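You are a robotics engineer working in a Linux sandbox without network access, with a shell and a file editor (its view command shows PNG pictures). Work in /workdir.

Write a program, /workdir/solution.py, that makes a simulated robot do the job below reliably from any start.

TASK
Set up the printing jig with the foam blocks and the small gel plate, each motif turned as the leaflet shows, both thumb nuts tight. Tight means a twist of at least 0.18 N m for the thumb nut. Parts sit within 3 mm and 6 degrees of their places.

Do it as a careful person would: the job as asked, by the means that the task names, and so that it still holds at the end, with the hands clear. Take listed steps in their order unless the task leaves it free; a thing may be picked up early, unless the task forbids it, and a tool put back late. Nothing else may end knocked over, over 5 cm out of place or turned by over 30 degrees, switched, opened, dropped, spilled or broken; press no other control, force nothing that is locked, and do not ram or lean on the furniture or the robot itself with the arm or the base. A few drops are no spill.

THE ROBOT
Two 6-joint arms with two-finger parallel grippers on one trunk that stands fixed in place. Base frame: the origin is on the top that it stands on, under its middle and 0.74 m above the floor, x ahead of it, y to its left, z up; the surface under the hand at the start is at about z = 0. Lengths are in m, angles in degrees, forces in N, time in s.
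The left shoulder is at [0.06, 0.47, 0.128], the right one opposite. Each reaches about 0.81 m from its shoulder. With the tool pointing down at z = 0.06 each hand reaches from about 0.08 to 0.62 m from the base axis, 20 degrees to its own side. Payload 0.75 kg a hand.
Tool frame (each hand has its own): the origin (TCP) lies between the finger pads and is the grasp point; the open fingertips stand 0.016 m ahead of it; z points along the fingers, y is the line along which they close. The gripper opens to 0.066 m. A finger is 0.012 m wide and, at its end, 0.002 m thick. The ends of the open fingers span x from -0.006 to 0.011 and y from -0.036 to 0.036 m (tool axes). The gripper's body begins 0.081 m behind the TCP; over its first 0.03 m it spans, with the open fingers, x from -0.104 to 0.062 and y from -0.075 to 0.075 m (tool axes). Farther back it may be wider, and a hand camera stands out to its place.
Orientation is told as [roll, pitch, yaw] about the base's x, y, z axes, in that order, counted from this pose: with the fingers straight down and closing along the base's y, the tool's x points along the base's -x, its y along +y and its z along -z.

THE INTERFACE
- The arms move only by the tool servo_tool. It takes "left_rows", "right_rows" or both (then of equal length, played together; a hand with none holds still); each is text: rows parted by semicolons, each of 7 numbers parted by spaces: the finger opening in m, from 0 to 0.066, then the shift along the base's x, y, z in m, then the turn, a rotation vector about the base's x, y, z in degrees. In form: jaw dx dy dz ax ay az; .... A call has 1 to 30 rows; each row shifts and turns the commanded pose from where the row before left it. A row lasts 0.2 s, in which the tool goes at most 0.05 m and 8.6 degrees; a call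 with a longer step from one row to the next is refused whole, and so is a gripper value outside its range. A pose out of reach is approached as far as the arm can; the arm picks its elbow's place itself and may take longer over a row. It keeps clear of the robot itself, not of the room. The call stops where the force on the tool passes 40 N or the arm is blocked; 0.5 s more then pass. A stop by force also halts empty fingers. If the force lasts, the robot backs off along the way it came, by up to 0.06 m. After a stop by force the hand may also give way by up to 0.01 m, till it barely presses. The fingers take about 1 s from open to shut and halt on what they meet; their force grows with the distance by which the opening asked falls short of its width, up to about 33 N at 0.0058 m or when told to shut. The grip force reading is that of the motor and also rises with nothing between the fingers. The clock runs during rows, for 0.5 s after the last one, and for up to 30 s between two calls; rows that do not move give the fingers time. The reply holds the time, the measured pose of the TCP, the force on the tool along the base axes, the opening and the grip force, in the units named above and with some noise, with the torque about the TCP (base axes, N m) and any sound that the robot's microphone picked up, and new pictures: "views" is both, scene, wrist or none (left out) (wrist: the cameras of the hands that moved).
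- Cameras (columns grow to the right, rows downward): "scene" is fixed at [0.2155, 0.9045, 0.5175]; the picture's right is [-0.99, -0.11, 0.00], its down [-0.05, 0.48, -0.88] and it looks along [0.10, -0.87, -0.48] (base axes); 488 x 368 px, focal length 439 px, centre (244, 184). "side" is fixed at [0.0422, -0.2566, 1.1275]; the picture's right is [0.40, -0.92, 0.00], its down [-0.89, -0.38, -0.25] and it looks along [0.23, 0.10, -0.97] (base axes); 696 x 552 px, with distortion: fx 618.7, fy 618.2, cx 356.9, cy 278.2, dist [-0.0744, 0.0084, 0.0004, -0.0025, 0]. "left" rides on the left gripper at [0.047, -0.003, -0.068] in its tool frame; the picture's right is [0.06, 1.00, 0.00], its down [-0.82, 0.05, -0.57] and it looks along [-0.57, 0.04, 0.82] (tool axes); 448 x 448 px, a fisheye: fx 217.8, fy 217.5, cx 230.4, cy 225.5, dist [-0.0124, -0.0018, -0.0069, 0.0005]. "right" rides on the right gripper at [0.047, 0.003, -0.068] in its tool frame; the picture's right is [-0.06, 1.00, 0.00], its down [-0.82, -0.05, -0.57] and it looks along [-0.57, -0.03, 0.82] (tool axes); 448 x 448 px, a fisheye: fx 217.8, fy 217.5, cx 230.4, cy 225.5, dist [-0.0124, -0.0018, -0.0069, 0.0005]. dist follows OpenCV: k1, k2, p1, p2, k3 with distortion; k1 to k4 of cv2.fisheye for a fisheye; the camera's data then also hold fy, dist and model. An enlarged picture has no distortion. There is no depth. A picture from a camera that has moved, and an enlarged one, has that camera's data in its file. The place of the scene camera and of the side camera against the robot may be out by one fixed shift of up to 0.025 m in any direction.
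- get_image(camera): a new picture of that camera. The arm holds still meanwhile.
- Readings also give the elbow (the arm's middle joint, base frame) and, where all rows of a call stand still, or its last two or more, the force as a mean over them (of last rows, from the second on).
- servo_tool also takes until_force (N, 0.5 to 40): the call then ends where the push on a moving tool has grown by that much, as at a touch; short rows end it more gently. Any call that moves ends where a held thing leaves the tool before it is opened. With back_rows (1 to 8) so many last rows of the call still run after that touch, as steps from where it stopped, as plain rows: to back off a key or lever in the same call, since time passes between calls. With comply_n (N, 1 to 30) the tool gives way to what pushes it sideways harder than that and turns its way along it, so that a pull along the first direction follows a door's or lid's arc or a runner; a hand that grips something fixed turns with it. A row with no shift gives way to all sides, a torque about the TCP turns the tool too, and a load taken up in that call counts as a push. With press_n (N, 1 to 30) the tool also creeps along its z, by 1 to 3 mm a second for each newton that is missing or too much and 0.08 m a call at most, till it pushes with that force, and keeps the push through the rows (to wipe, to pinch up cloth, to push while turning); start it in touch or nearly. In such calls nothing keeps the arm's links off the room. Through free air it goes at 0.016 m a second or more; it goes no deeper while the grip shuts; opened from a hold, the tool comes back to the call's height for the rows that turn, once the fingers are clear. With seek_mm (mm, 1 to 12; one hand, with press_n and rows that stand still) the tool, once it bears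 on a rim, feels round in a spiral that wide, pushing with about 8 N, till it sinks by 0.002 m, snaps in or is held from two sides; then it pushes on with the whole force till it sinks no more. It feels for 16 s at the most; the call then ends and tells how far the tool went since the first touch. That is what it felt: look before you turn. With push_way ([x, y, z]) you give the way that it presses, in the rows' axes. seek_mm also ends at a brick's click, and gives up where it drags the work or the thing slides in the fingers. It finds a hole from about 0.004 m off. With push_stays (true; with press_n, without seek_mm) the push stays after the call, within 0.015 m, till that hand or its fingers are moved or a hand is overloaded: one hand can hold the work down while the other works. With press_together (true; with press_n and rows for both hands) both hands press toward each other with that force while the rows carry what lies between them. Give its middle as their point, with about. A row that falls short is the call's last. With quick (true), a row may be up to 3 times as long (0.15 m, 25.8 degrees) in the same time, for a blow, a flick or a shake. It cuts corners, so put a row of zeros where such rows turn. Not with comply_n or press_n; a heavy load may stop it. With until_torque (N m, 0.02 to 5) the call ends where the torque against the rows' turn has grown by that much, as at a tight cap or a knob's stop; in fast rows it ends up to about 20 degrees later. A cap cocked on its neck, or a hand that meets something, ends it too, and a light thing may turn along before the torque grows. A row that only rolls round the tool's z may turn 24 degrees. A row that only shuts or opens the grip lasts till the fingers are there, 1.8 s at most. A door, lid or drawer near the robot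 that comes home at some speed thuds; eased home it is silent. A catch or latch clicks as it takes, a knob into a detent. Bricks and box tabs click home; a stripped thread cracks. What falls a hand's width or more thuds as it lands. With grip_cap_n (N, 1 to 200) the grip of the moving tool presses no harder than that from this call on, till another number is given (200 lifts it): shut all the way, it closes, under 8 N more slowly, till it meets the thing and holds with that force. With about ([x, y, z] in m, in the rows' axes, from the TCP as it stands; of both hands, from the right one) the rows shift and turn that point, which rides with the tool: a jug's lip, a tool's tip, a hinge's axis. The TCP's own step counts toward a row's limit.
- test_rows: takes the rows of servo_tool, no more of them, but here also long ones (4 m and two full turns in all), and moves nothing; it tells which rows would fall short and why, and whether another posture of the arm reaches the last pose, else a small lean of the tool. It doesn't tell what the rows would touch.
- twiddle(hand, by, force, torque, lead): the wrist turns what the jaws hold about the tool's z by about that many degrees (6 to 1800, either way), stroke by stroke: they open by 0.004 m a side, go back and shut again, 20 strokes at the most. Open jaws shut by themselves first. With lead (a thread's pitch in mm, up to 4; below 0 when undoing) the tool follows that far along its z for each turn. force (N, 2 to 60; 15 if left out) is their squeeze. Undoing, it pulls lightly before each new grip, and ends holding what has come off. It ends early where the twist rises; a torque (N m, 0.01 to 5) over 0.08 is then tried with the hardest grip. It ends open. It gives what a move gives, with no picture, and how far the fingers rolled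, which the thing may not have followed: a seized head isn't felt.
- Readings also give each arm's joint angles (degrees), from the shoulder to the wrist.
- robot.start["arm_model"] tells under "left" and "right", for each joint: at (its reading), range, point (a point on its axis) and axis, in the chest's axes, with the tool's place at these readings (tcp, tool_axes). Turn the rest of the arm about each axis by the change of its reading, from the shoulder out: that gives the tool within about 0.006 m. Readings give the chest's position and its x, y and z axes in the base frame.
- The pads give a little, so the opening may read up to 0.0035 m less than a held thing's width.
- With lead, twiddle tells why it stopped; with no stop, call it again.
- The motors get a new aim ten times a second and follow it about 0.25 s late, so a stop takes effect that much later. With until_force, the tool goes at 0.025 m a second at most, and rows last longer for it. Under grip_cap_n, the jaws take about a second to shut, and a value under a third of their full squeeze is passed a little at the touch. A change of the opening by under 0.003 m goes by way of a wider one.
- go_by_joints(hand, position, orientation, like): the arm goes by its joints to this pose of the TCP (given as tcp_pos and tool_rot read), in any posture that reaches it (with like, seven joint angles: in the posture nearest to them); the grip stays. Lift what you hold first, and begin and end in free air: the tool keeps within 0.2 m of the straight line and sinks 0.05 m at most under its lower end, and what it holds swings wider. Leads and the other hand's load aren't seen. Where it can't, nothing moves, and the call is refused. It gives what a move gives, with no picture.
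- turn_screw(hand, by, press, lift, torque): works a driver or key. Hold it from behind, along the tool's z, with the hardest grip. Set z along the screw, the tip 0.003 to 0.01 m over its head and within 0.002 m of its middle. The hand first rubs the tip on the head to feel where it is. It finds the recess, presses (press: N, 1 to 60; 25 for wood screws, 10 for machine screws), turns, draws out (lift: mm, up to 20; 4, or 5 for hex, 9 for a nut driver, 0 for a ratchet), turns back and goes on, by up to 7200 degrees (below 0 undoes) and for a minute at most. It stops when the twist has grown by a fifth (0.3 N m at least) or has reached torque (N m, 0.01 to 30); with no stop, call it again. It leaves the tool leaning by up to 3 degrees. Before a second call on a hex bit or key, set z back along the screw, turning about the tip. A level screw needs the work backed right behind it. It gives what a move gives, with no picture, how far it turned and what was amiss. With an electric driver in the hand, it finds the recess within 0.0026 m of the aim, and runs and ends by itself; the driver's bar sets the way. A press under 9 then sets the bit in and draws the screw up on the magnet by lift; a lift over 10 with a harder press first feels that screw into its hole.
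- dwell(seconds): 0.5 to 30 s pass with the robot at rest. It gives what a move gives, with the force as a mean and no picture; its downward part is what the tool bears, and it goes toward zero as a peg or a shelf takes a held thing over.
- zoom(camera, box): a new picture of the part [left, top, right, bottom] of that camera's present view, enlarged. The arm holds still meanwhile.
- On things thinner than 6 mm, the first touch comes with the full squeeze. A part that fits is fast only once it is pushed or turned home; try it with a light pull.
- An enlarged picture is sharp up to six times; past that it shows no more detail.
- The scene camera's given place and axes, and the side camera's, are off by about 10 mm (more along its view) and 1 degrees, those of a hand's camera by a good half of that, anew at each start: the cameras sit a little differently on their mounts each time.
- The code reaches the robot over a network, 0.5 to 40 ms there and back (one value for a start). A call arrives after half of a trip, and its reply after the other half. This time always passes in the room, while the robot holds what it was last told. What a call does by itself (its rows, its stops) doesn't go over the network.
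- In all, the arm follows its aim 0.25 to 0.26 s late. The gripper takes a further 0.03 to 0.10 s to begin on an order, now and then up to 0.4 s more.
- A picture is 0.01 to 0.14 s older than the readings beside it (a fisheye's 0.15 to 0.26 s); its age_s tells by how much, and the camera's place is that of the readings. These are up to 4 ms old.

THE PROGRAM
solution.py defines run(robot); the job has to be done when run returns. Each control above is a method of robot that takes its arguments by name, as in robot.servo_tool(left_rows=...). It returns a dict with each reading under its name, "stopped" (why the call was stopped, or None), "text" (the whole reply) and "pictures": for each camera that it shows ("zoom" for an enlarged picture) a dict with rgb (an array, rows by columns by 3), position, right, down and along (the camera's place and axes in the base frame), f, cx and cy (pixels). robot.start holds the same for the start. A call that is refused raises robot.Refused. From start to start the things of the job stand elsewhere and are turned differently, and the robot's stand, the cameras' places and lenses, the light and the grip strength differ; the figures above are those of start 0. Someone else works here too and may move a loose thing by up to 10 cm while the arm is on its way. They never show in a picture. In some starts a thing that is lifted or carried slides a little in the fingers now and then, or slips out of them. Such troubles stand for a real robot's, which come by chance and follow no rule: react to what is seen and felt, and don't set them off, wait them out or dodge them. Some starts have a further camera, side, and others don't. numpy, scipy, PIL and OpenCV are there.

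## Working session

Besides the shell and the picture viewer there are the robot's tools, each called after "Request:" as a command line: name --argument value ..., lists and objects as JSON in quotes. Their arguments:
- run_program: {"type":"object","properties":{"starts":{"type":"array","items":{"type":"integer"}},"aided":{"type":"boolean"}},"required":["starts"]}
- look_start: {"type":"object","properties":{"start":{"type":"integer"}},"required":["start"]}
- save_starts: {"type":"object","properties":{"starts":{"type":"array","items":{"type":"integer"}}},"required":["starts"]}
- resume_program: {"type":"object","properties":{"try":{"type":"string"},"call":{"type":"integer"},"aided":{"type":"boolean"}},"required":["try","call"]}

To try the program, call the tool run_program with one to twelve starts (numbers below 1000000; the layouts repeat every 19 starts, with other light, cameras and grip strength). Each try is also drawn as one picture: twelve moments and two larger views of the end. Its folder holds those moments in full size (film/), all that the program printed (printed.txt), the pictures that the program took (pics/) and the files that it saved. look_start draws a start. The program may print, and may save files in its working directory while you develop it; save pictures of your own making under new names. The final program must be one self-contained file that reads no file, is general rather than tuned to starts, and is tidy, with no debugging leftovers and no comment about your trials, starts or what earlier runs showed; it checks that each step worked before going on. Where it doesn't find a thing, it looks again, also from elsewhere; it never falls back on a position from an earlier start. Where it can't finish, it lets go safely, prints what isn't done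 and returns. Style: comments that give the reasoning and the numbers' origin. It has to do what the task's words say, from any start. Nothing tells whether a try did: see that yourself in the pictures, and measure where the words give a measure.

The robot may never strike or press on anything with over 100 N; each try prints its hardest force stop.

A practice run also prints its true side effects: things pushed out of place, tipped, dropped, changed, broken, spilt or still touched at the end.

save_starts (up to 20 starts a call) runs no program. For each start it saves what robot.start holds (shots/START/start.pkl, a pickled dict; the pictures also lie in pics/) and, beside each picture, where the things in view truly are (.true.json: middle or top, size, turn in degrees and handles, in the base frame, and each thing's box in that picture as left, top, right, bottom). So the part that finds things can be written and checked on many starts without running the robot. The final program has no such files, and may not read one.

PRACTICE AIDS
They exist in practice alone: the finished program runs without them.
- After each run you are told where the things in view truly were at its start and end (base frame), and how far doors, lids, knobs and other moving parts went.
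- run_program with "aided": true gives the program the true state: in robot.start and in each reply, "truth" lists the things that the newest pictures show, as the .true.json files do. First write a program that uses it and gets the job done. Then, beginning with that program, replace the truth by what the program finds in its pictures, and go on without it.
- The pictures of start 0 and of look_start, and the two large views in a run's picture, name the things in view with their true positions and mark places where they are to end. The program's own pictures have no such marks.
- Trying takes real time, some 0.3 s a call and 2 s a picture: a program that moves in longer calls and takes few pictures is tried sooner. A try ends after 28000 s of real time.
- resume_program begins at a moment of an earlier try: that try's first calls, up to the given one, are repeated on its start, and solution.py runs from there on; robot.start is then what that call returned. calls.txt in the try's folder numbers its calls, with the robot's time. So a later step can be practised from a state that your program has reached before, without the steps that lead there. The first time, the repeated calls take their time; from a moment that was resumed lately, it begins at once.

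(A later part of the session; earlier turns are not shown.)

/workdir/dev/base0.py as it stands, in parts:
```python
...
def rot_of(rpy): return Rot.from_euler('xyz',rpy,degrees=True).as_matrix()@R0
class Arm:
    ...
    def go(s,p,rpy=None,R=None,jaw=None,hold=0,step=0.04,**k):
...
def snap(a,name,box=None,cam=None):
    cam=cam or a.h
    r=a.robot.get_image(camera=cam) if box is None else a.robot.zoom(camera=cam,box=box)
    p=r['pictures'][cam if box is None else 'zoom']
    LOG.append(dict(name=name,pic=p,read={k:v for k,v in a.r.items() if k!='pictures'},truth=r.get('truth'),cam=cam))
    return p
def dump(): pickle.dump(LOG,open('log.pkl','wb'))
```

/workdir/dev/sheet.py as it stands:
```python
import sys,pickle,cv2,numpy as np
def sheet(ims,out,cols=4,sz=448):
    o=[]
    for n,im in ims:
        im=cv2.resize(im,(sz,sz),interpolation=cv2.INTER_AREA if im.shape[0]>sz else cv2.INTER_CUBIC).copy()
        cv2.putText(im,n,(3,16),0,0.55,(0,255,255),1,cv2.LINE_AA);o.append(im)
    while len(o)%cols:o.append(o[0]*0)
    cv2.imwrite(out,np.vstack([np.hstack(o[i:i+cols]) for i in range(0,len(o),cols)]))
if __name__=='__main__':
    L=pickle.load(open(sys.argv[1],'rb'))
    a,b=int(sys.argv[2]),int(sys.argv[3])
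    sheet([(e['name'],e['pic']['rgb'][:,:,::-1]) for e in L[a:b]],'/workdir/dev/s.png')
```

```bash
cd /workdir; cut -c1-170 runs/004_start5/printed.txt | head -48
```

```text
left t=1.7 cmd [0.3  0.3  0.25] err [ 1.  -2.4  1.5] rerr [0.  0.3 0. ] F [5.2, -3.3, 3.7] w 0.0662 0.0 None
right t=3.0 cmd [ 0.36  -0.048  0.09 ] err [-1.4 -5.9  0.5] rerr [ 0.   0.6 -0.7] F [-6.0, -8.3, -1.8] w 0.0657 0.1 None
   t=4.0 [-0.8 -4.8  0.5] [ 0.1  0.5 -0.6] [-6.7, -8.4, -0.8] [54.2, 34.3, 0.0, 65.6, 0.6, 80.3, 24.6]
   t=5.0 [-0.8 -4.6  0.6] [ 0.1  0.5 -0.5] [-5.1, -7.0, -1.2] [54.2, 34.4, 0.0, 65.6, 0.5, 80.2, 24.6]
   t=6.0 [-0.7 -4.5  0.6] [ 0.2  0.5 -0.5] [-5.3, -7.4, -0.9] [54.2, 34.4, 0.0, 65.6, 0.5, 80.2, 24.6]
   t=7.0 [-0.7 -4.3  0.6] [ 0.2  0.5 -0.5] [-4.9, -7.4, -1.1] [54.2, 34.4, 0.0, 65.5, 0.5, 80.2, 24.6]
   t=8.1 [-0.9 -4.5  0.6] [ 0.2  0.5 -0.5] [-3.7, -7.1, -0.7] [54.2, 34.4, 0.0, 65.5, 0.5, 80.2, 24.6]
   t=9.1 [-0.8 -4.3  0.6] [ 0.2  0.5 -0.5] [-4.9, -7.1, -0.1] [54.2, 34.4, 0.0, 65.5, 0.5, 80.2, 24.5]
   t=10.1 [-0.8 -4.2  0.6] [ 0.2  0.5 -0.5] [-4.4, -5.8, -0.5] [54.2, 34.4, 0.0, 65.5, 0.5, 80.2, 24.5]
   t=11.1 [-0.8 -4.1  0.6] [ 0.2  0.5 -0.5] [-4.6, -5.0, -0.4] [54.2, 34.4, 0.0, 65.4, 0.5, 80.2, 24.5]
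   t=12.1 [-0.8 -4.   0.6] [ 0.2  0.5 -0.5] [-3.2, -5.6, -0.4] [54.2, 34.4, 0.0, 65.4, 0.5, 80.2, 24.5]
   t=13.1 [-0.9 -3.8  0.7] [ 0.2  0.4 -0.5] [-3.5, -5.5, 0.1] [54.2, 34.5, 0.0, 65.4, 0.5, 80.2, 24.5]
   t=16.6 [-0.7 -3.3  0.6] [ 0.3  0.4 -0.4] [-1.8, -2.6, 0.7] [54.2, 34.5, 0.0, 65.4, 0.5, 80.1, 24.5]
   t=20.1 [-0.5 -3.   0.2] [ 0.3  0.4 -0.4] [-0.8, -1.8, 0.7] [54.2, 34.5, 0.0, 65.3, 0.5, 80.1, 24.5]
   t=23.6 [-0.6 -2.9  0. ] [ 0.3  0.4 -0.4] [-1.4, -1.6, 0.4] [54.3, 34.6, 0.0, 65.3, 0.5, 80.1, 24.5]
   t=27.1 [-0.6 -2.8 -0.2] [ 0.2  0.4 -0.3] [-1.7, -0.9, 1.0] [54.3, 34.6, 0.0, 65.3, 0.5, 80.1, 24.5]
right t=27.8 cmd [ 0.361 -0.048  0.09 ] err [-1.6 -2.8 -0.2] rerr [ 0.2  0.4 -0.3] F [-4.4, -5.7, 0.3] w 0.0657 0.0 None
right t=28.5 cmd [ 0.362 -0.048  0.09 ] err [-2.5 -2.8 -0.3] rerr [ 0.2  0.4 -0.3] F [-4.3, -5.0, 0.7] w 0.0657 0.0 None
right t=29.2 cmd [ 0.363 -0.048  0.09 ] err [-3.2 -2.4 -1. ] rerr [ 0.2  0.4 -0.1] F [-7.0, -9.3, -1.4] w 0.0657 0.1 None
right t=29.9 cmd [ 0.364 -0.048  0.09 ] err [-4.1 -2.4 -1. ] rerr [ 0.2  0.4 -0.1] F [-7.0, -8.6, -0.4] w 0.0657 0.1 None
right t=30.6 cmd [ 0.365 -0.048  0.09 ] err [-5.  -2.3 -0.8] rerr [ 0.2  0.4 -0. ] F [-7.1, -8.0, -1.4] w 0.0657 0.0 None
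right t=31.3 cmd [ 0.364 -0.048  0.09 ] err [-3.9 -2.3 -0.7] rerr [ 0.2  0.4 -0. ] F [-5.5, -7.8, -1.1] w 0.0657 0.0 None
right t=32.0 cmd [ 0.363 -0.048  0.09 ] err [-2.9 -2.2 -0.7] rerr [ 0.2  0.4 -0. ] F [-5.2, -6.6, -1.7] w 0.0657 0.1 None
right t=32.7 cmd [ 0.362 -0.048  0.09 ] err [-1.8 -2.2 -0.7] rerr [ 0.2  0.4 -0. ] F [-0.9, -1.0, 0.6] w 0.0657 0.0 None
right t=33.4 cmd [ 0.361 -0.048  0.09 ] err [-0.8 -2.2 -1.6] rerr [ 0.2  0.4 -0. ] F [4.4, 4.2, 1.9] w 0.0657 0.1 None
right t=34.1 cmd [ 0.36  -0.048  0.09 ] err [ 0.  -2.1 -2.3] rerr [ 0.2  0.4 -0. ] F [4.4, 4.4, 1.9] w 0.0657 0.1 None
   t=35.1 [-0.1 -2.2 -2.4] [ 0.2  0.4 -0. ] [2.5, 5.0, 2.5] [54.3, 35.0, 0.0, 65.1, 0.5, 80.0, 24.1]
   t=36.1 [-0.2 -2.2 -2.5] [ 0.2  0.5 -0. ] [3.0, 4.4, 1.0] [54.3, 35.0, 0.0, 65.1, 0.5, 80.0, 24.1]
   t=37.1 [-0.3 -2.3 -2.6] [ 0.2  0.5 -0. ] [3.7, 4.2, 0.9] [54.3, 35.0, 0.0, 65.1, 0.5, 80.0, 24.1]
right t=37.8 cmd [ 0.36  -0.048  0.091] err [-0.3 -2.3 -3.6] rerr [ 0.2  0.5 -0. ] F [3.0, 3.9, 1.6] w 0.0657 0.0 None
right t=38.5 cmd [ 0.36  -0.048  0.092] err [-0.7 -2.9 -4.4] rerr [ 0.   0.6 -0. ] F [-0.5, -0.3, -1.0] w 0.0657 0.0 None
right t=39.2 cmd [ 0.36  -0.048  0.093] err [-1.1 -3.6 -5.5] rerr [-0.2  0.7 -0. ] F [-2.8, -4.7, -2.1] w 0.0657 0.1 None
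right t=40.0 cmd [ 0.36  -0.048  0.094] err [-1.3 -3.9 -5.8] rerr [-0.2  0.8 -0. ] F [-4.7, -5.5, -1.6] w 0.0657 0.1 None
right t=40.6 cmd [ 0.36  -0.048  0.095] err [-1.4 -3.9 -6.7] rerr [-0.2  0.8 -0. ] F [-1.7, -3.7, -2.1] w 0.0657 0.1 None
right t=41.4 cmd [ 0.36  -0.048  0.094] err [-1.3 -3.8 -5.5] rerr [-0.2  0.7 -0. ] F [-2.0, -3.8, -2.4] w 0.0657 0.0 None
right t=42.1 cmd [ 0.36  -0.048  0.093] err [-1.2 -3.6 -4.5] rerr [-0.2  0.7 -0. ] F [2.0, 2.5, 0.2] w 0.0657 0.1 None
right t=42.8 cmd [ 0.36  -0.048  0.092] err [-0.8 -3.  -3.9] rerr [ 0.   0.6 -0. ] F [1.2, 1.3, 0.6] w 0.0657 0.1 None
right t=43.5 cmd [ 0.36  -0.048  0.091] err [-0.2 -2.4 -2.9] rerr [ 0.2  0.5 -0. ] F [3.8, 5.6, 1.5] w 0.0657 0.1 None
right t=44.2 cmd [ 0.36  -0.048  0.09 ] err [-0.3 -2.5 -2.4] rerr [ 0.2  0.5 -0. ] F [4.6, 5.6, 1.3] w 0.0657 0.2 None
   t=45.2 [-0.8 -2.8 -2.7] [ 0.2  0.5 -0. ] [4.0, 5.4, 0.5] [54.3, 34.9, 0.0, 65.3, 0.5, 80.0, 24.1]
   t=46.2 [-0.9 -2.8 -2.8] [ 0.1  0.4 -0. ] [3.9, 5.2, 1.0] [54.3, 34.9, 0.0, 65.3, 0.5, 80.0, 24.1]
   t=47.2 [-0.9 -2.9 -2.9] [ 0.1  0.4 -0. ] [3.8, 5.1, 1.3] [54.3, 34.9, 0.0, 65.3, 0.5, 80.0, 24.2]
down
right t=47.9 cmd [ 0.36  -0.048  0.086] err [-0.3 -2.3 -0.6] rerr [ 0.4  0.3 -0. ] F [3.2, 4.8, 2.9] w 0.0657 0.1 None
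right t=48.6 cmd [ 0.36  -0.048  0.082] err [-0.4 -2.2  0.6] rerr [0.4 0.2 0. ] F [2.0, 3.6, 1.8] w 0.0657 0.0 None
right t=49.3 cmd [ 0.36  -0.048  0.078] err [-0.3 -1.4  4.5] rerr [0.7 0.3 0. ] F [1.1, 0.7, 2.8] w 0.0657 0.0 None
right t=50.0 cmd [ 0.36  -0.048  0.074] err [-0.4 -1.7  4.2] rerr [0.7 0.3 0. ] F [1.0, 1.5, 2.0] w 0.0657 0.1 None
right t=50.7 cmd [ 0.36  -0.048  0.07 ] err [-0.2 -1.4  4.6] rerr [0.7 0.2 0. ] F [-0.3, 1.0, 2.7] w 0.0657 0.0 None
```

```bash
cd /workdir; cat > dev/vis0.py <<'E'
import numpy as np, cv2, pickle
from scipy.spatial.transform import Rotation as Rot
from scipy.optimize import least_squares
from scipy.ndimage import map_coordinates
def T_of(R=None,p=(0,0,0)):
    T=np.eye(4);T[:3,:3]=np.eye(3) if R is None else R;T[:3,3]=p;return T
def Rz(d): return Rot.from_euler('z',d,degrees=True).as_matrix()
def ap(T,P): return np.asarray(P)@T[:3,:3].T+T[:3,3]
inv=np.linalg.inv
def expT(x): return T_of(Rot.from_rotvec(x[:3]).as_matrix(),x[3:6])
class View:
    def __init__(s,p,off=0.0):
        s.rgb=p['rgb'];s.f=p['f'];s.fy=p.get('fy',p['f']);s.cx=p['cx']+off;s.cy=p['cy']+off
        s.model=p.get('model');s.k=p.get('dist')
        R=np.array([p['right'],p['down'],p['along']]).T
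        U,_,V=np.linalg.svd(R);s.T=T_of(U@V,p['position'])
        s.im=cv2.GaussianBlur(np.sqrt(s.rgb.astype(np.float32)/255),(0,0),0.6)
    def proj(s,P):
        x,y,z=P[...,0],P[...,1],P[...,2]
        if s.model=='fisheye':
            r=np.hypot(x,y)+1e-12;t=np.arctan2(r,z);k=s.k;t2=t*t
            m=t*(1+t2*(k[0]+t2*(k[1]+t2*(k[2]+t2*k[3]))))/r
            return np.stack([s.f*m*x+s.cx,s.fy*m*y+s.cy],-1)
        x=x/z;y=y/z
        if s.model=='radial':
            k=s.k;r2=x*x+y*y;g=1+k[0]*r2+k[1]*r2*r2
            x,y=x*g+2*k[2]*x*y+k[3]*(r2+2*x*x),y*g+k[2]*(r2+2*y*y)+2*k[3]*x*y
        return np.stack([s.f*x+s.cx,s.fy*y+s.cy],-1)
    def ray(s,uv):
        uv=np.asarray(uv,float);x=(uv[...,0]-s.cx)/s.f;y=(uv[...,1]-s.cy)/s.fy
        if s.model=='fisheye':
            d=np.hypot(x,y)+1e-12;t=d.copy();k=s.k
            for i in range(8):
                t2=t*t;t=d/(1+t2*(k[0]+t2*(k[1]+t2*(k[2]+t2*k[3]))))
            return np.stack([np.sin(t)*x/d,np.sin(t)*y/d,np.cos(t)],-1)
        v=np.stack([x,y,np.ones_like(x)],-1);return v/np.linalg.norm(v,axis=-1,keepdims=True)
    def samp(s,uv,im=None):
        im=s.im if im is None else im
        return cv2.remap(im,uv[...,0].astype(np.float32),uv[...,1].astype(np.float32),cv2.INTER_CUBIC)
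    def rect(s,Tco,x0,x1,y0,y1,res,z=0):
        X,Y=np.meshgrid(np.arange(x0,x1,res),np.arange(y1,y0,-res))
        return s.samp(s.proj(ap(Tco,np.stack([X,Y,X*0+z],-1))),s.rgb)
def search(v,Tco,P,D,rng):
    uv=v.proj(ap(Tco,P));t=v.proj(ap(Tco,P+D*1e-4))-uv;t/=np.linalg.norm(t,axis=1,keepdims=True)
    n=np.stack([-t[:,1],t[:,0]],1);o=np.arange(-rng-1,rng+1.01,0.25)
    pr=sum(v.samp(uv[:,None]+o[None,:,None]*n[:,None]+k*t[:,None]) for k in(-1.5,0,1.5))/3
    g=np.linalg.norm(pr[:,4:]-pr[:,:-4],axis=2);oo=o[2:-2]
    i=np.argmax(g[:,1:-1],1)+1;a=np.arange(len(P))
    g0,g1,g2=g[a,i-1],g[a,i],g[a,i+1]
    d=oo[i]+0.25*np.clip(0.5*(g0-g2)/(g0-2*g1+g2-1e-9),-1,1)
    H,W=v.rgb.shape[:2]
    dark=(pr.mean(2).min(1)<0.0)
    ok=(g1>0.012)&(g1>=g0)&(g1>=g2)&(uv[:,0]>4)&(uv[:,0]<W-5)&(uv[:,1]>4)&(uv[:,1]<H-5)&~dark
    return uv+d[:,None]*n,n,ok,g1
def draw(v,Tco,P,sc=2,col=(0,255,0),im=None):
    if im is None: im=cv2.resize(v.rgb[:,:,::-1],None,fx=sc,fy=sc,interpolation=cv2.INTER_CUBIC)
    for u in v.proj(ap(Tco,P)):
        if np.all(np.abs(u)<3000): cv2.circle(im,tuple(np.round(((u+0.5)*sc-0.5)*8).astype(int)),6,col,-1,cv2.LINE_AA,3)
    return im
E
python3 - <<'E'
import sys; sys.path.insert(0,'/workdir/dev')
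from vis0 import *
import json
p=json.load(open('/workdir/runs/002_start0/pics/008_zoom.json'));p['rgb']=cv2.imread('/workdir/runs/002_start0/zj.png')[:,:,::-1].copy()
v=View(p)
uv=np.array([[272,33],[582,140],[445,521],[120,404]],float)
P=np.array([[-.11,-.091,0],[-.11,.091,0],[.11,.091,0],[.11,-.091,0]])
T0=inv(v.T)@T_of(Rz(-177),[0.3,-0.103,0.024])
r=least_squares(lambda x:(v.proj(ap(T0@expT(x),P))-uv).ravel(),np.zeros(6));print(r.fun,r.x)
T=T0@expT(r.x)
def back(u,z=0):
    Ti=inv(T);d=Ti[:3,:3]@v.ray(u);o=Ti[:3,3];return np.round(1000*(o+d*(z-o[2])/d[2]),1)
for u in [(294,69),(501,141),(441,303),(229,228),(209,277),(422,352),(384,452),(170,375),(532,181),(429,459)]:print(u,back(u))
E
```

```text
[-1.3095351   0.31087869  1.12657201  0.23205631 -0.43737209 -0.04030645
  0.60337335 -0.48259099] [ 0.00949307  0.01186381  0.00493525  0.01816103 -0.00017459  0.0058096 ]
(294, 69) [-95.  -71.5   0. ]
(501, 141) [-94.5  49.2   0. ]
(441, 303) [ 1.4 49.5  0. ]
(229, 228) [  1.2 -72.1   0. ]
(209, 277) [ 30.2 -72.3   0. ]
(422, 352) [29.9 49.1  0. ]
(384, 452) [86.8 48.8  0. ]
(170, 375) [ 86.9 -72.1   0. ]
(532, 181) [-78.9  72.6   0. ]
(429, 459) [82.3 72.2  0. ]
```

```bash
cd /workdir; cat > dev/meas_jig.py <<'E'
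import sys; sys.path.insert(0,'/workdir/dev')
from vis0 import *
from sheet import sheet
L=[e for e in pickle.load(open('runs/003_start5/log.pkl','rb')) if e['name'].startswith('jig')]
# hand-picked corner seeds not needed: coarse search on wood mask
def rect(x0,x1,y0,y1,z,n=30):
    c=np.array([[x0,y0,z],[x1,y0,z],[x1,y1,z],[x0,y1,z]]);s=np.linspace(0.05,0.95,n)[:,None]
    return np.vstack([c[i]+(c[(i+1)%4]-c[i])*s for i in range(4)]),np.vstack([np.tile((c[(i+1)%4]-c[i])/np.linalg.norm(c[(i+1)%4]-c[i]),(n,1)) for i in range(4)])
def model(g):
    a=[rect(-.11,.11,-g[8],g[8],0),rect(g[0],g[1],g[2],g[3],0),rect(g[4],g[5],g[6],g[7],0)]
    return np.vstack([x[0] for x in a]),np.vstack([x[1] for x in a])
g=np.array([-95,1.3,-72,49.3,30,87,-72,49.3,91])/1000
Tj=T_of(Rz(-90),[0.364,-0.048,0.024])
V=[View(e['pic']) for e in L]
import matplotlib
def wood(v):
    f=v.rgb.astype(np.float32)+1
    return ((f[...,0]/f[...,2]>1.45)&(f[...,1]/f[...,0]>0.62)&(f[...,0]>70)).astype(np.float32)
Ts=[]
ims=[]
for e,v in zip(L,V):
    T=inv(v.T)@Tj
    ims.append((e['name'],draw(v,T,model(g)[0])))
sheet(ims[:12],'dev/s.png')
E
python3 dev/meas_jig.py 2>&1 | tail -3; sed -i '/import matplotlib/d' dev/meas_jig.py; python3 dev/meas_jig.py
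```

```text
  File "/workdir/dev/meas_jig.py", line 15, in <module>
    import matplotlib
ModuleNotFoundError: No module named 'matplotlib'
```

View /workdir/dev/s.png

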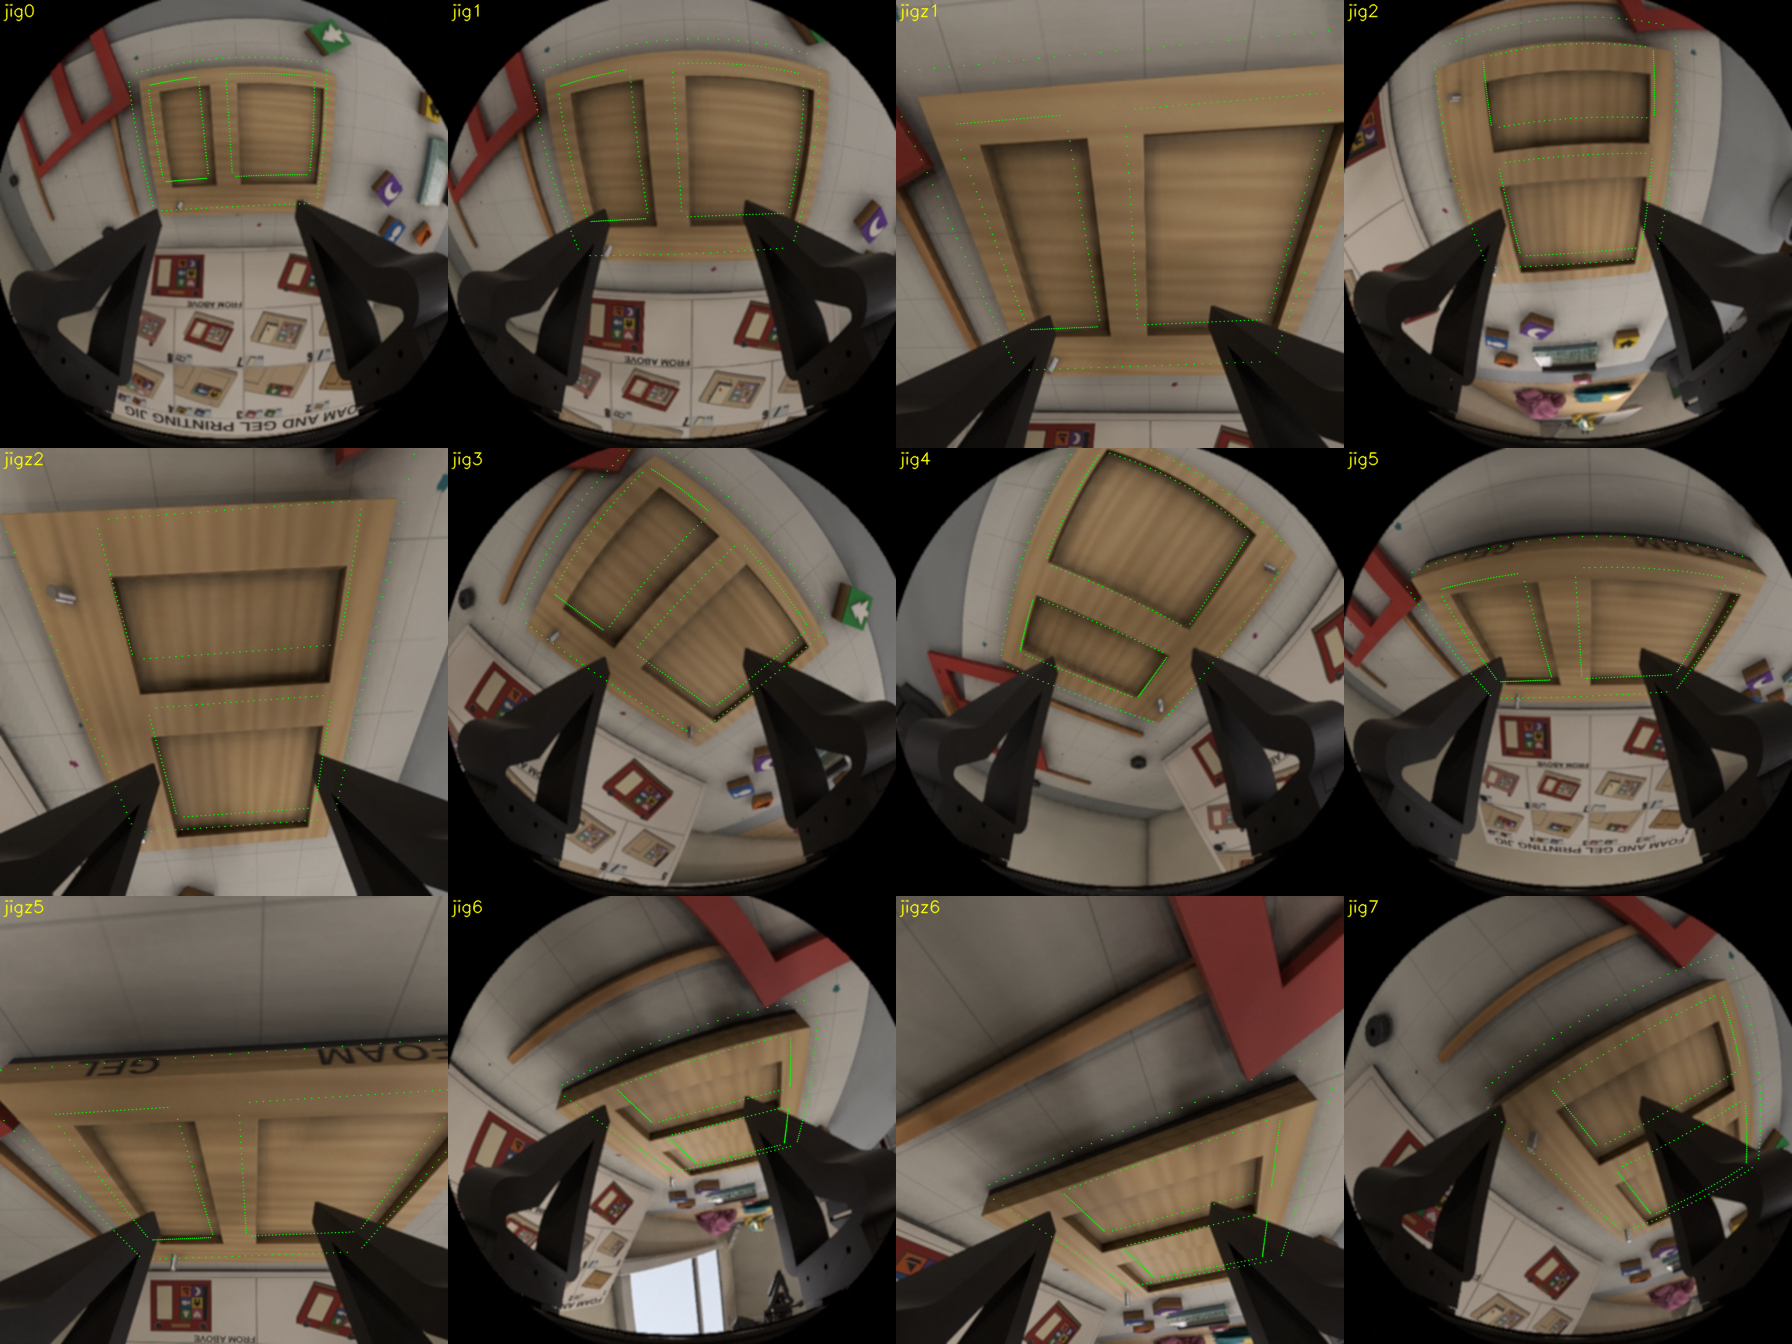

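```bash
cd /workdir; cat >> dev/vis0.py <<'E'
def rect(x0,x1,y0,y1,z,n=30):
    c=np.array([[x0,y0,z],[x1,y0,z],[x1,y1,z],[x0,y1,z]]);s=np.linspace(0.04,0.96,n)[:,None]
    return np.vstack([c[i]+(c[(i+1)%4]-c[i])*s for i in range(4)]),np.vstack([np.tile((c[(i+1)%4]-c[i])/np.linalg.norm(c[(i+1)%4]-c[i]),(n,1)) for i in range(4)])
def cands(v,T,P,D,rng,thr=0.015):
    uv=v.proj(ap(T,P));t=v.proj(ap(T,P+D*1e-4))-uv;t/=np.linalg.norm(t,axis=1,keepdims=True)
    n=np.stack([-t[:,1],t[:,0]],1);o=np.arange(-rng-1,rng+1.01,0.5)
    pr=sum(v.samp(uv[:,None]+o[None,:,None]*n[:,None]+k*t[:,None]) for k in(-1.5,0,1.5))/3
    g=np.linalg.norm(pr[:,2:]-pr[:,:-2],axis=2);oo=o[2:-2]
    g0,g1,g2=g[:,:-2],g[:,1:-1],g[:,2:]
    pk=(g1>g0)&(g1>=g2)&(g1>thr)
    d=oo+0.5*np.clip(0.5*(g0-g2)/(g0-2*g1+g2-1e-9),-1,1)
    H,W=v.rgb.shape[:2]
    ok=(uv[:,0]>4)&(uv[:,0]<W-5)&(uv[:,1]>4)&(uv[:,1]<H-5)
    if v.model=='fisheye': ok&=np.hypot(uv[:,0]-v.cx,uv[:,1]-v.cy)<225
    return uv,n,d,pk*np.minimum(g1/0.06,1)*ok[:,None]
def emfit(v,T,P,D,sigs=(8,5,3,2,1.2,.7,.5)):
    for s in sigs:
        uv0,n,d,w=cands(v,T,P,D,3*s+1)
        for it in range(4):
            uv=v.proj(ap(T,P));cur=((uv-uv0)*n).sum(1)
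            J=np.stack([((v.proj(ap(T@expT(e*1e-5),P))-uv)*n).sum(1)/1e-5 for e in np.eye(6)],1)
            r=d-cur[:,None];k=w*np.exp(-.5*(r/s)**2);K=k.sum(1);W=K/(K+0.15);rr=(k*r).sum(1)/(K+1e-9)
            A=J.T@(J*W[:,None])+np.diag([1/.03**2]*3+[1/.01**2]*3)*s*s
            T=T@expT(np.linalg.solve(A,J.T@(W*rr)))
    return T,W.sum()
def multi(v,T,P,D,n=25,sd=0.008):
    rs=np.random.RandomState(0);best=[]
    for i in range(n):
        x=np.r_[rs.randn(3)*0.02,rs.randn(2)*sd,rs.randn()*0.003]*(i>0)
        best.append(emfit(v,T@expT(x),P,D,(5,3,2,1.2,.7)))
    return max(best,key=lambda b:b[1])
E
cat > dev/meas_jig.py <<'E'
import sys; sys.path.insert(0,'/workdir/dev')
from vis0 import *
from sheet import sheet
L=[e for e in pickle.load(open('runs/003_start5/log.pkl','rb')) if e['name'].startswith('jig')]
def model(g):
    a=[rect(-.11,.11,-g[8],g[8],0),rect(g[0],g[1],g[2],g[3],0),rect(g[4],g[5],g[6],g[7],0)]
    return np.vstack([x[0] for x in a]),np.vstack([x[1] for x in a])
Tj=T_of(Rz(-90),[0.364,-0.048,0.024])
for off in (0,-0.5):
  g=np.array([-95,1.3,-72,49.3,30,87,-72,49.3,91])/1000
  V=[View(e['pic'],off) for e in L];Ts=[]
  for e,v in zip(L,V):
    if 'z' in e['name']: T,sc=emfit(v,Ts[-1],*model(g),(3,2,1,.7))
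    else: T,sc=multi(v,inv(v.T)@Tj,*model(g))
    Ts.append(T)
  for rep in range(3):
    obs=[search(v,T,*model(g),1.5) for v,T in zip(V,Ts)]
    def f(x):
        P=model(x[:9]/1000)[0]
        return np.concatenate([((v.proj(ap(T@expT(x[9+6*i:15+6*i]/1000),P))-o[0])*o[1]).sum(1)[o[2]] for i,(v,T,o) in enumerate(zip(V,Ts,obs))])
    r=least_squares(f,np.r_[g*1000,np.zeros(6*len(V))],loss='cauchy',f_scale=0.25,max_nfev=15)
    g=r.x[:9]/1000;Ts=[T@expT(r.x[9+6*i:15+6*i]/1000) for i,T in enumerate(Ts)]
  print(off,np.round(g*1000,2),np.median(np.abs(r.fun)),len(r.fun))
  for e,v,T in zip(L,V,Ts):
    Tc=Tj@inv(T);print(e['name'],np.round(1000*(Tc[:3,3]-v.T[:3,3]),1),np.round(Rot.from_matrix(Tc[:3,:3]@v.T[:3,:3].T).as_rotvec(degrees=True),2))
pickle.dump((L,Ts,g),open('dev/jigfit.pkl','wb'))
E
time python3 dev/meas_jig.py
```

```text
0 [-94.72   1.79 -71.57  49.27  30.25  86.84 -71.33  49.24  90.96] 0.12808183512006577 3722
jig0 [-6.4 -4.7  0.6] [-1.44  0.99  0.78]
jig1 [-6.  -4.5  0.4] [-1.46  1.02  0.87]
jigz1 [-6.4 -4.8  0. ] [-1.49  0.99  0.91]
jig2 [  3.4 -15.2   1.9] [-1.81  1.64  0.95]
jigz2 [  3.2 -15.2   1.5] [-1.89  1.51  0.89]
jig3 [ -2.8 -11.8   2. ] [-1.49  1.62  0.89]
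jig4 [-0.8  3.3 -2. ] [-1.77  0.54  0.97]
jig5 [-3.8 -5.2 -5.5] [-2.08 -0.1   0.11]
jigz5 [-3.7 -5.4 -5.5] [-2.1   0.04  0.08]
jig6 [-1.2 10.  -5.4] [-0.77  1.99  2.  ]
jigz6 [-1.   9.8 -5.8] [-0.77  2.03  1.97]
jig7 [ -1.9 -12.8   1.9] [-1.35  1.88  1.  ]
jigz7 [ -2.3 -12.4   2.6] [-1.77  1.77  0.88]
-0.5 [-94.7    1.74 -71.52  49.28  30.21  86.82 -71.3   49.32  90.96] 0.13077410002896098 3587
jig0 [-6.7 -4.5  0.4] [-1.6   1.05  0.73]
jig1 [-6.1 -4.2  0.4] [-1.64  1.13  0.83]
jigz1 [-6.3 -4.9 -0.1] [-1.54  1.11  0.89]
jig2 [  3.7 -15.1   1.9] [-1.97  1.62  0.92]
jigz2 [  3.7 -15.1   1.4] [-2.    1.56  0.86]
jig3 [ -2.6 -11.7   2. ] [-1.69  1.69  0.83]
jig4 [-0.8  3.4 -2. ] [-1.73  0.71  0.92]
jig5 [ 4.9 -5.5 -3. ] [-1.93  1.55 -0.02]
jigz5 [ 5.7 -5.5 -1.8] [-2.07  2.25  0.05]
jig6 [-1.   9.9 -5.4] [-0.93  2.    1.92]
jigz6 [-0.8  9.8 -5.7] [-0.92  2.02  1.91]
jig7 [ -1.9 -12.7   2. ] [-1.55  1.81  0.97]
jigz7 [ -1.8 -12.7   2.4] [-1.78  1.86  0.89]
real	0m13.881s
user	0m19.467s
sys	0m0.136s
```

```bash
cd /workdir; python3 - <<'E'
import sys; sys.path.insert(0,'/workdir/dev')
from vis0 import *
np.set_printoptions(suppress=True,precision=4,linewidth=150)
for s in (0,5,12):
  d=pickle.load(open(f'shots/{s}/start.pkl','rb'))
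  for h in ('left','right'):
    m=d['arm_model'][h];T=np.eye(4);pts=[];axs=[]
    for i in (0,1,3,4,5,6):
        p=np.array(m['point'][i]);a=np.array(m['axis'][i]);a/=np.linalg.norm(a)
        pts.append(ap(T,p));axs.append(T[:3,:3]@a)
        R=Rot.from_rotvec(-a*np.radians(m['at'][i])).as_matrix();T=T@T_of(R,p-R@p)
    if s<6: print(s,h);print(np.hstack([pts,axs]));print(ap(T,m['tcp']),(T[:3,:3]@np.array(m['tool_axes']).T).ravel())
for s in range(19):
  d=pickle.load(open(f'shots/{s}/start.pkl','rb'));o=[]
  for h in ('left','right'):
    v=View(d['pictures'][h]);Tt=T_of(Rot.from_euler('xyz',d[h+'_tool_rot'],degrees=True).as_matrix()@np.diag([-1.,1,-1]),d[h+'_tcp_pos'])
    X=inv(Tt)@v.T;o+=[np.round(X[:3,3]*1000,1),np.round(Rot.from_matrix(X[:3,:3]).as_euler('zyx',degrees=True),1)]
  if s<8:print(s,*o,v.f,v.fy,v.cx,v.cy,v.k,v.rgb.shape)
E
```

```text
0 left
[[ 0.06    0.47   -0.048   0.      0.     -1.    ]
 [ 0.06    0.47    0.      0.      1.      0.    ]
 [ 0.1196  0.47    0.3     0.      1.     -0.    ]
 [ 0.1195  0.47    0.5    -0.0001 -0.     -1.    ]
 [ 0.1195  0.47    0.6     0.      1.     -0.    ]
 [ 0.1196  0.47    0.7049 -0.     -0.0001 -1.    ]]
[0.1195 0.47   0.7998] [ 1.      0.0009 -0.0008 -0.0009  1.      0.0001  0.0007 -0.      1.    ]
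0 right
[[ 0.06   -0.47   -0.048   0.      0.      1.    ]
 [ 0.06   -0.47    0.      0.      1.      0.    ]
 [ 0.1196 -0.47    0.3001  0.      1.     -0.    ]
 [ 0.1196 -0.4699  0.5001  0.      0.0001  1.    ]
 [ 0.1196 -0.4699  0.6     0.      1.     -0.    ]
 [ 0.1196 -0.47    0.7048  0.0001 -0.      1.    ]]
[ 0.1195 -0.47    0.7998] [ 1.     -0.0008 -0.0007  0.0007  1.     -0.      0.0008 -0.      1.    ]
5 left
[[ 0.06    0.47   -0.048   0.      0.     -1.    ]
 [ 0.06    0.47    0.     -0.0001  1.      0.    ]
 [ 0.1196  0.47    0.3001 -0.0001  1.     -0.    ]
 [ 0.1196  0.47    0.5001  0.0001 -0.     -1.    ]
 [ 0.1196  0.4701  0.6001 -0.0001  1.     -0.    ]
 [ 0.1196  0.47    0.7048  0.0001  0.     -1.    ]]
[0.1195 0.4699 0.7998] [ 1.      0.0006 -0.0009 -0.0006  1.     -0.      0.001  -0.      1.    ]
5 right
[[ 0.06   -0.47   -0.048   0.      0.      1.    ]
 [ 0.06   -0.47    0.     -0.      1.      0.    ]
 [ 0.1195 -0.47    0.3    -0.      1.     -0.    ]
 [ 0.1195 -0.47    0.5001  0.      0.      1.    ]
 [ 0.1196 -0.47    0.6001 -0.0001  1.      0.    ]
 [ 0.1196 -0.47    0.7048  0.0001 -0.0001  1.    ]]
[ 0.1195 -0.47    0.7998] [ 1.     -0.0008 -0.0007  0.0008  1.     -0.0001  0.0008  0.0001  1.    ]
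0 [ 46.7  -2.6 -68. ] [ 85.9 -35.1  -2.4] [ 47.7   3.5 -67.7] [ 94.3 -35.    2.5] 217.8 217.5 230.4 225.5 [-0.0124 -0.0018 -0.0069  0.0005] (448, 448, 3)
1 [ 47.1  -3.4 -67.9] [ 85.8 -35.   -2.4] [ 45.9   2.8 -67.7] [ 94.2 -34.9   2.4] 217.8 217.5 230.4 225.5 [-0.0124 -0.0018 -0.0069  0.0005] (448, 448, 3)
2 [ 46.8  -2.2 -68.3] [ 85.8 -35.   -2.4] [ 47.7   2.9 -67.8] [ 94.1 -35.    2.3] 217.8 217.5 230.4 225.5 [-0.0124 -0.0018 -0.0069  0.0005] (448, 448, 3)
3 [ 47.7  -3.4 -67.8] [ 85.9 -35.   -2.3] [ 46.2   2.  -67.6] [ 94.2 -34.9   2.4] 217.8 217.5 230.4 225.5 [-0.0124 -0.0018 -0.0069  0.0005] (448, 448, 3)
4 [ 47.5  -2.7 -67.9] [ 86.  -34.9  -2.2] [ 47.8   2.1 -67.3] [ 94.4 -35.    2.6] 217.8 217.5 230.4 225.5 [-0.0124 -0.0018 -0.0069  0.0005] (448, 448, 3)
5 [ 46.3  -3.3 -68.3] [ 85.7 -34.9  -2.5] [ 46.5   3.6 -67.4] [ 94.1 -35.    2.3] 217.8 217.5 230.4 225.5 [-0.0124 -0.0018 -0.0069  0.0005] (448, 448, 3)
6 [ 47.2  -2.5 -67.9] [ 85.7 -35.1  -2.5] [ 47.8   2.9 -67.6] [ 94.2 -35.    2.4] 217.8 217.5 230.4 225.5 [-0.0124 -0.0018 -0.0069  0.0005] (448, 448, 3)
7 [ 47.5  -2.8 -68.2] [ 85.8 -35.   -2.5] [ 47.2   1.7 -67.8] [ 94.1 -35.    2.3] 217.8 217.5 230.4 225.5 [-0.0124 -0.0018 -0.0069  0.0005] (448, 448, 3)
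```

```bash
cd /workdir; cat > dev/kin0.py <<'E'
SH={'left':np.array([0.06,0.47,0.128]),'right':np.array([0.06,-0.47,0.128])}
SG={'left':np.array([-1,1,1,-1,1,-1]),'right':np.ones(6)}
LO=np.radians([-175,-104,2,-175,-105,-175]);HI=np.radians([175,70,178,175,126,175])
def rz(a):c,s=np.cos(a),np.sin(a);return np.array([[c,-s,0],[s,c,0],[0,0,1]])
def ry(a):c,s=np.cos(a),np.sin(a);return np.array([[c,0,s],[0,1,0],[-s,0,c]])
def fk(h,q):
    R=rz(q[0])@ry(q[1]);p=SH[h]+R@[0.0596,0,0.3];R=R@ry(q[2]);p=p+R@[0,0,0.3];R=R@rz(q[3])@ry(q[4])@rz(q[5])
    T=np.eye(4);T[:3,:3]=R;T[:3,3]=p+0.2*R[:,2];return T
def ik(h,T):
    w=T[:3,3]-0.2*T[:3,2]-SH[h];q0=np.arctan2(w[1],w[0]);r=np.hypot(w[0],w[1]);d=np.linalg.norm(w)
    a=np.hypot(0.0596,0.3);o=np.arctan2(0.0596,0.3);c=(d*d-a*a-0.09)/(0.6*a)
    if abs(c)>1:return None
    e=np.arccos(c);q1=np.arctan2(r,w[2])-np.arctan2(0.3*np.sin(e),a+0.3*c)-o;q2=e+o
    M=(rz(q0)@ry(q1+q2)).T@T[:3,:3]
    return np.array([q0,q1,q2,np.arctan2(M[1,2],M[0,2]),np.arccos(np.clip(M[2,2],-1,1)),np.arctan2(M[2,1],-M[2,0])])
E
cat dev/base0.py dev/kin0.py > solution.py; cat >> solution.py <<'E'
def run(robot):
    arms={h:Arm(robot,h) for h in('left','right')}
    t=time.time();rs=np.random.RandomState(1)
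    park={'left':[0.25,0.4,0.25],'right':[0.25,-0.4,0.25]}
    for h in arms: arms[h].go(park[h],[0,0,0])
    for h,A in arms.items():
        n=0;last=None
        poses=[]
        while len(poses)<26:
            yaw=rs.uniform(-150,150);R=Rot.from_rotvec([rs.uniform(-25,25),rs.uniform(-25,25),0],degrees=True).as_matrix()@rot_of([0,0,yaw])
            p=np.array([rs.uniform(0.2,0.42),rs.uniform(-0.16,0.2 if h=='left' else 0.06),rs.uniform(0.11,0.24)])
            T=np.eye(4);T[:3,:3]=R;T[:3,3]=p;q=ik(h,T)
            if q is None or q[2]<0.5 or abs(q[5])>2.5 or q[4]>2.0 or q[4]<0.5:continue
            cam=p+R@[0.047,0,-0.068];al=R@[-0.57,0,0.82];d=np.array([0.364,-0.048,0.024])-cam;d/=np.linalg.norm(d)
            up=R@[0.82,0,0.57]
            if d@al<np.cos(np.radians(38)) or d@up<0.15:continue
            if (p+R@[-0.11,0,-0.1])[0]>0.5 or (p-0.2*R[:,2])[0]>0.48:continue
            poses.append((q[5],p,R))
        poses.sort(key=lambda a:a[0])
        for k,(q5,p,R) in enumerate(poses):
            T=np.eye(4);T[:3,:3]=R;T[:3,3]=p;q=ik(h,T)
            T0=np.eye(4);T0[:3,:3]=A.R;T0[:3,3]=A.p;q0=ik(h,T0)
            if abs(q[5]-q0[5])>1.5:
                Tm=fk(h,(q+q0)/2);A.go(Tm[:3,3],R=Tm[:3,:3])
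            A.go(p,R=R,hold=2);snap(A,'cal')
        T0[:3,:3]=A.R;T0[:3,3]=A.p;q0=ik(h,T0);q0[5]/=2;Tm=fk(h,q0);A.go(Tm[:3,3],R=Tm[:3,:3])
        A.go(park[h],[0,0,0],hold=1)
    print(time.time()-t)
    dump()
E
```

```text
(no output)
```

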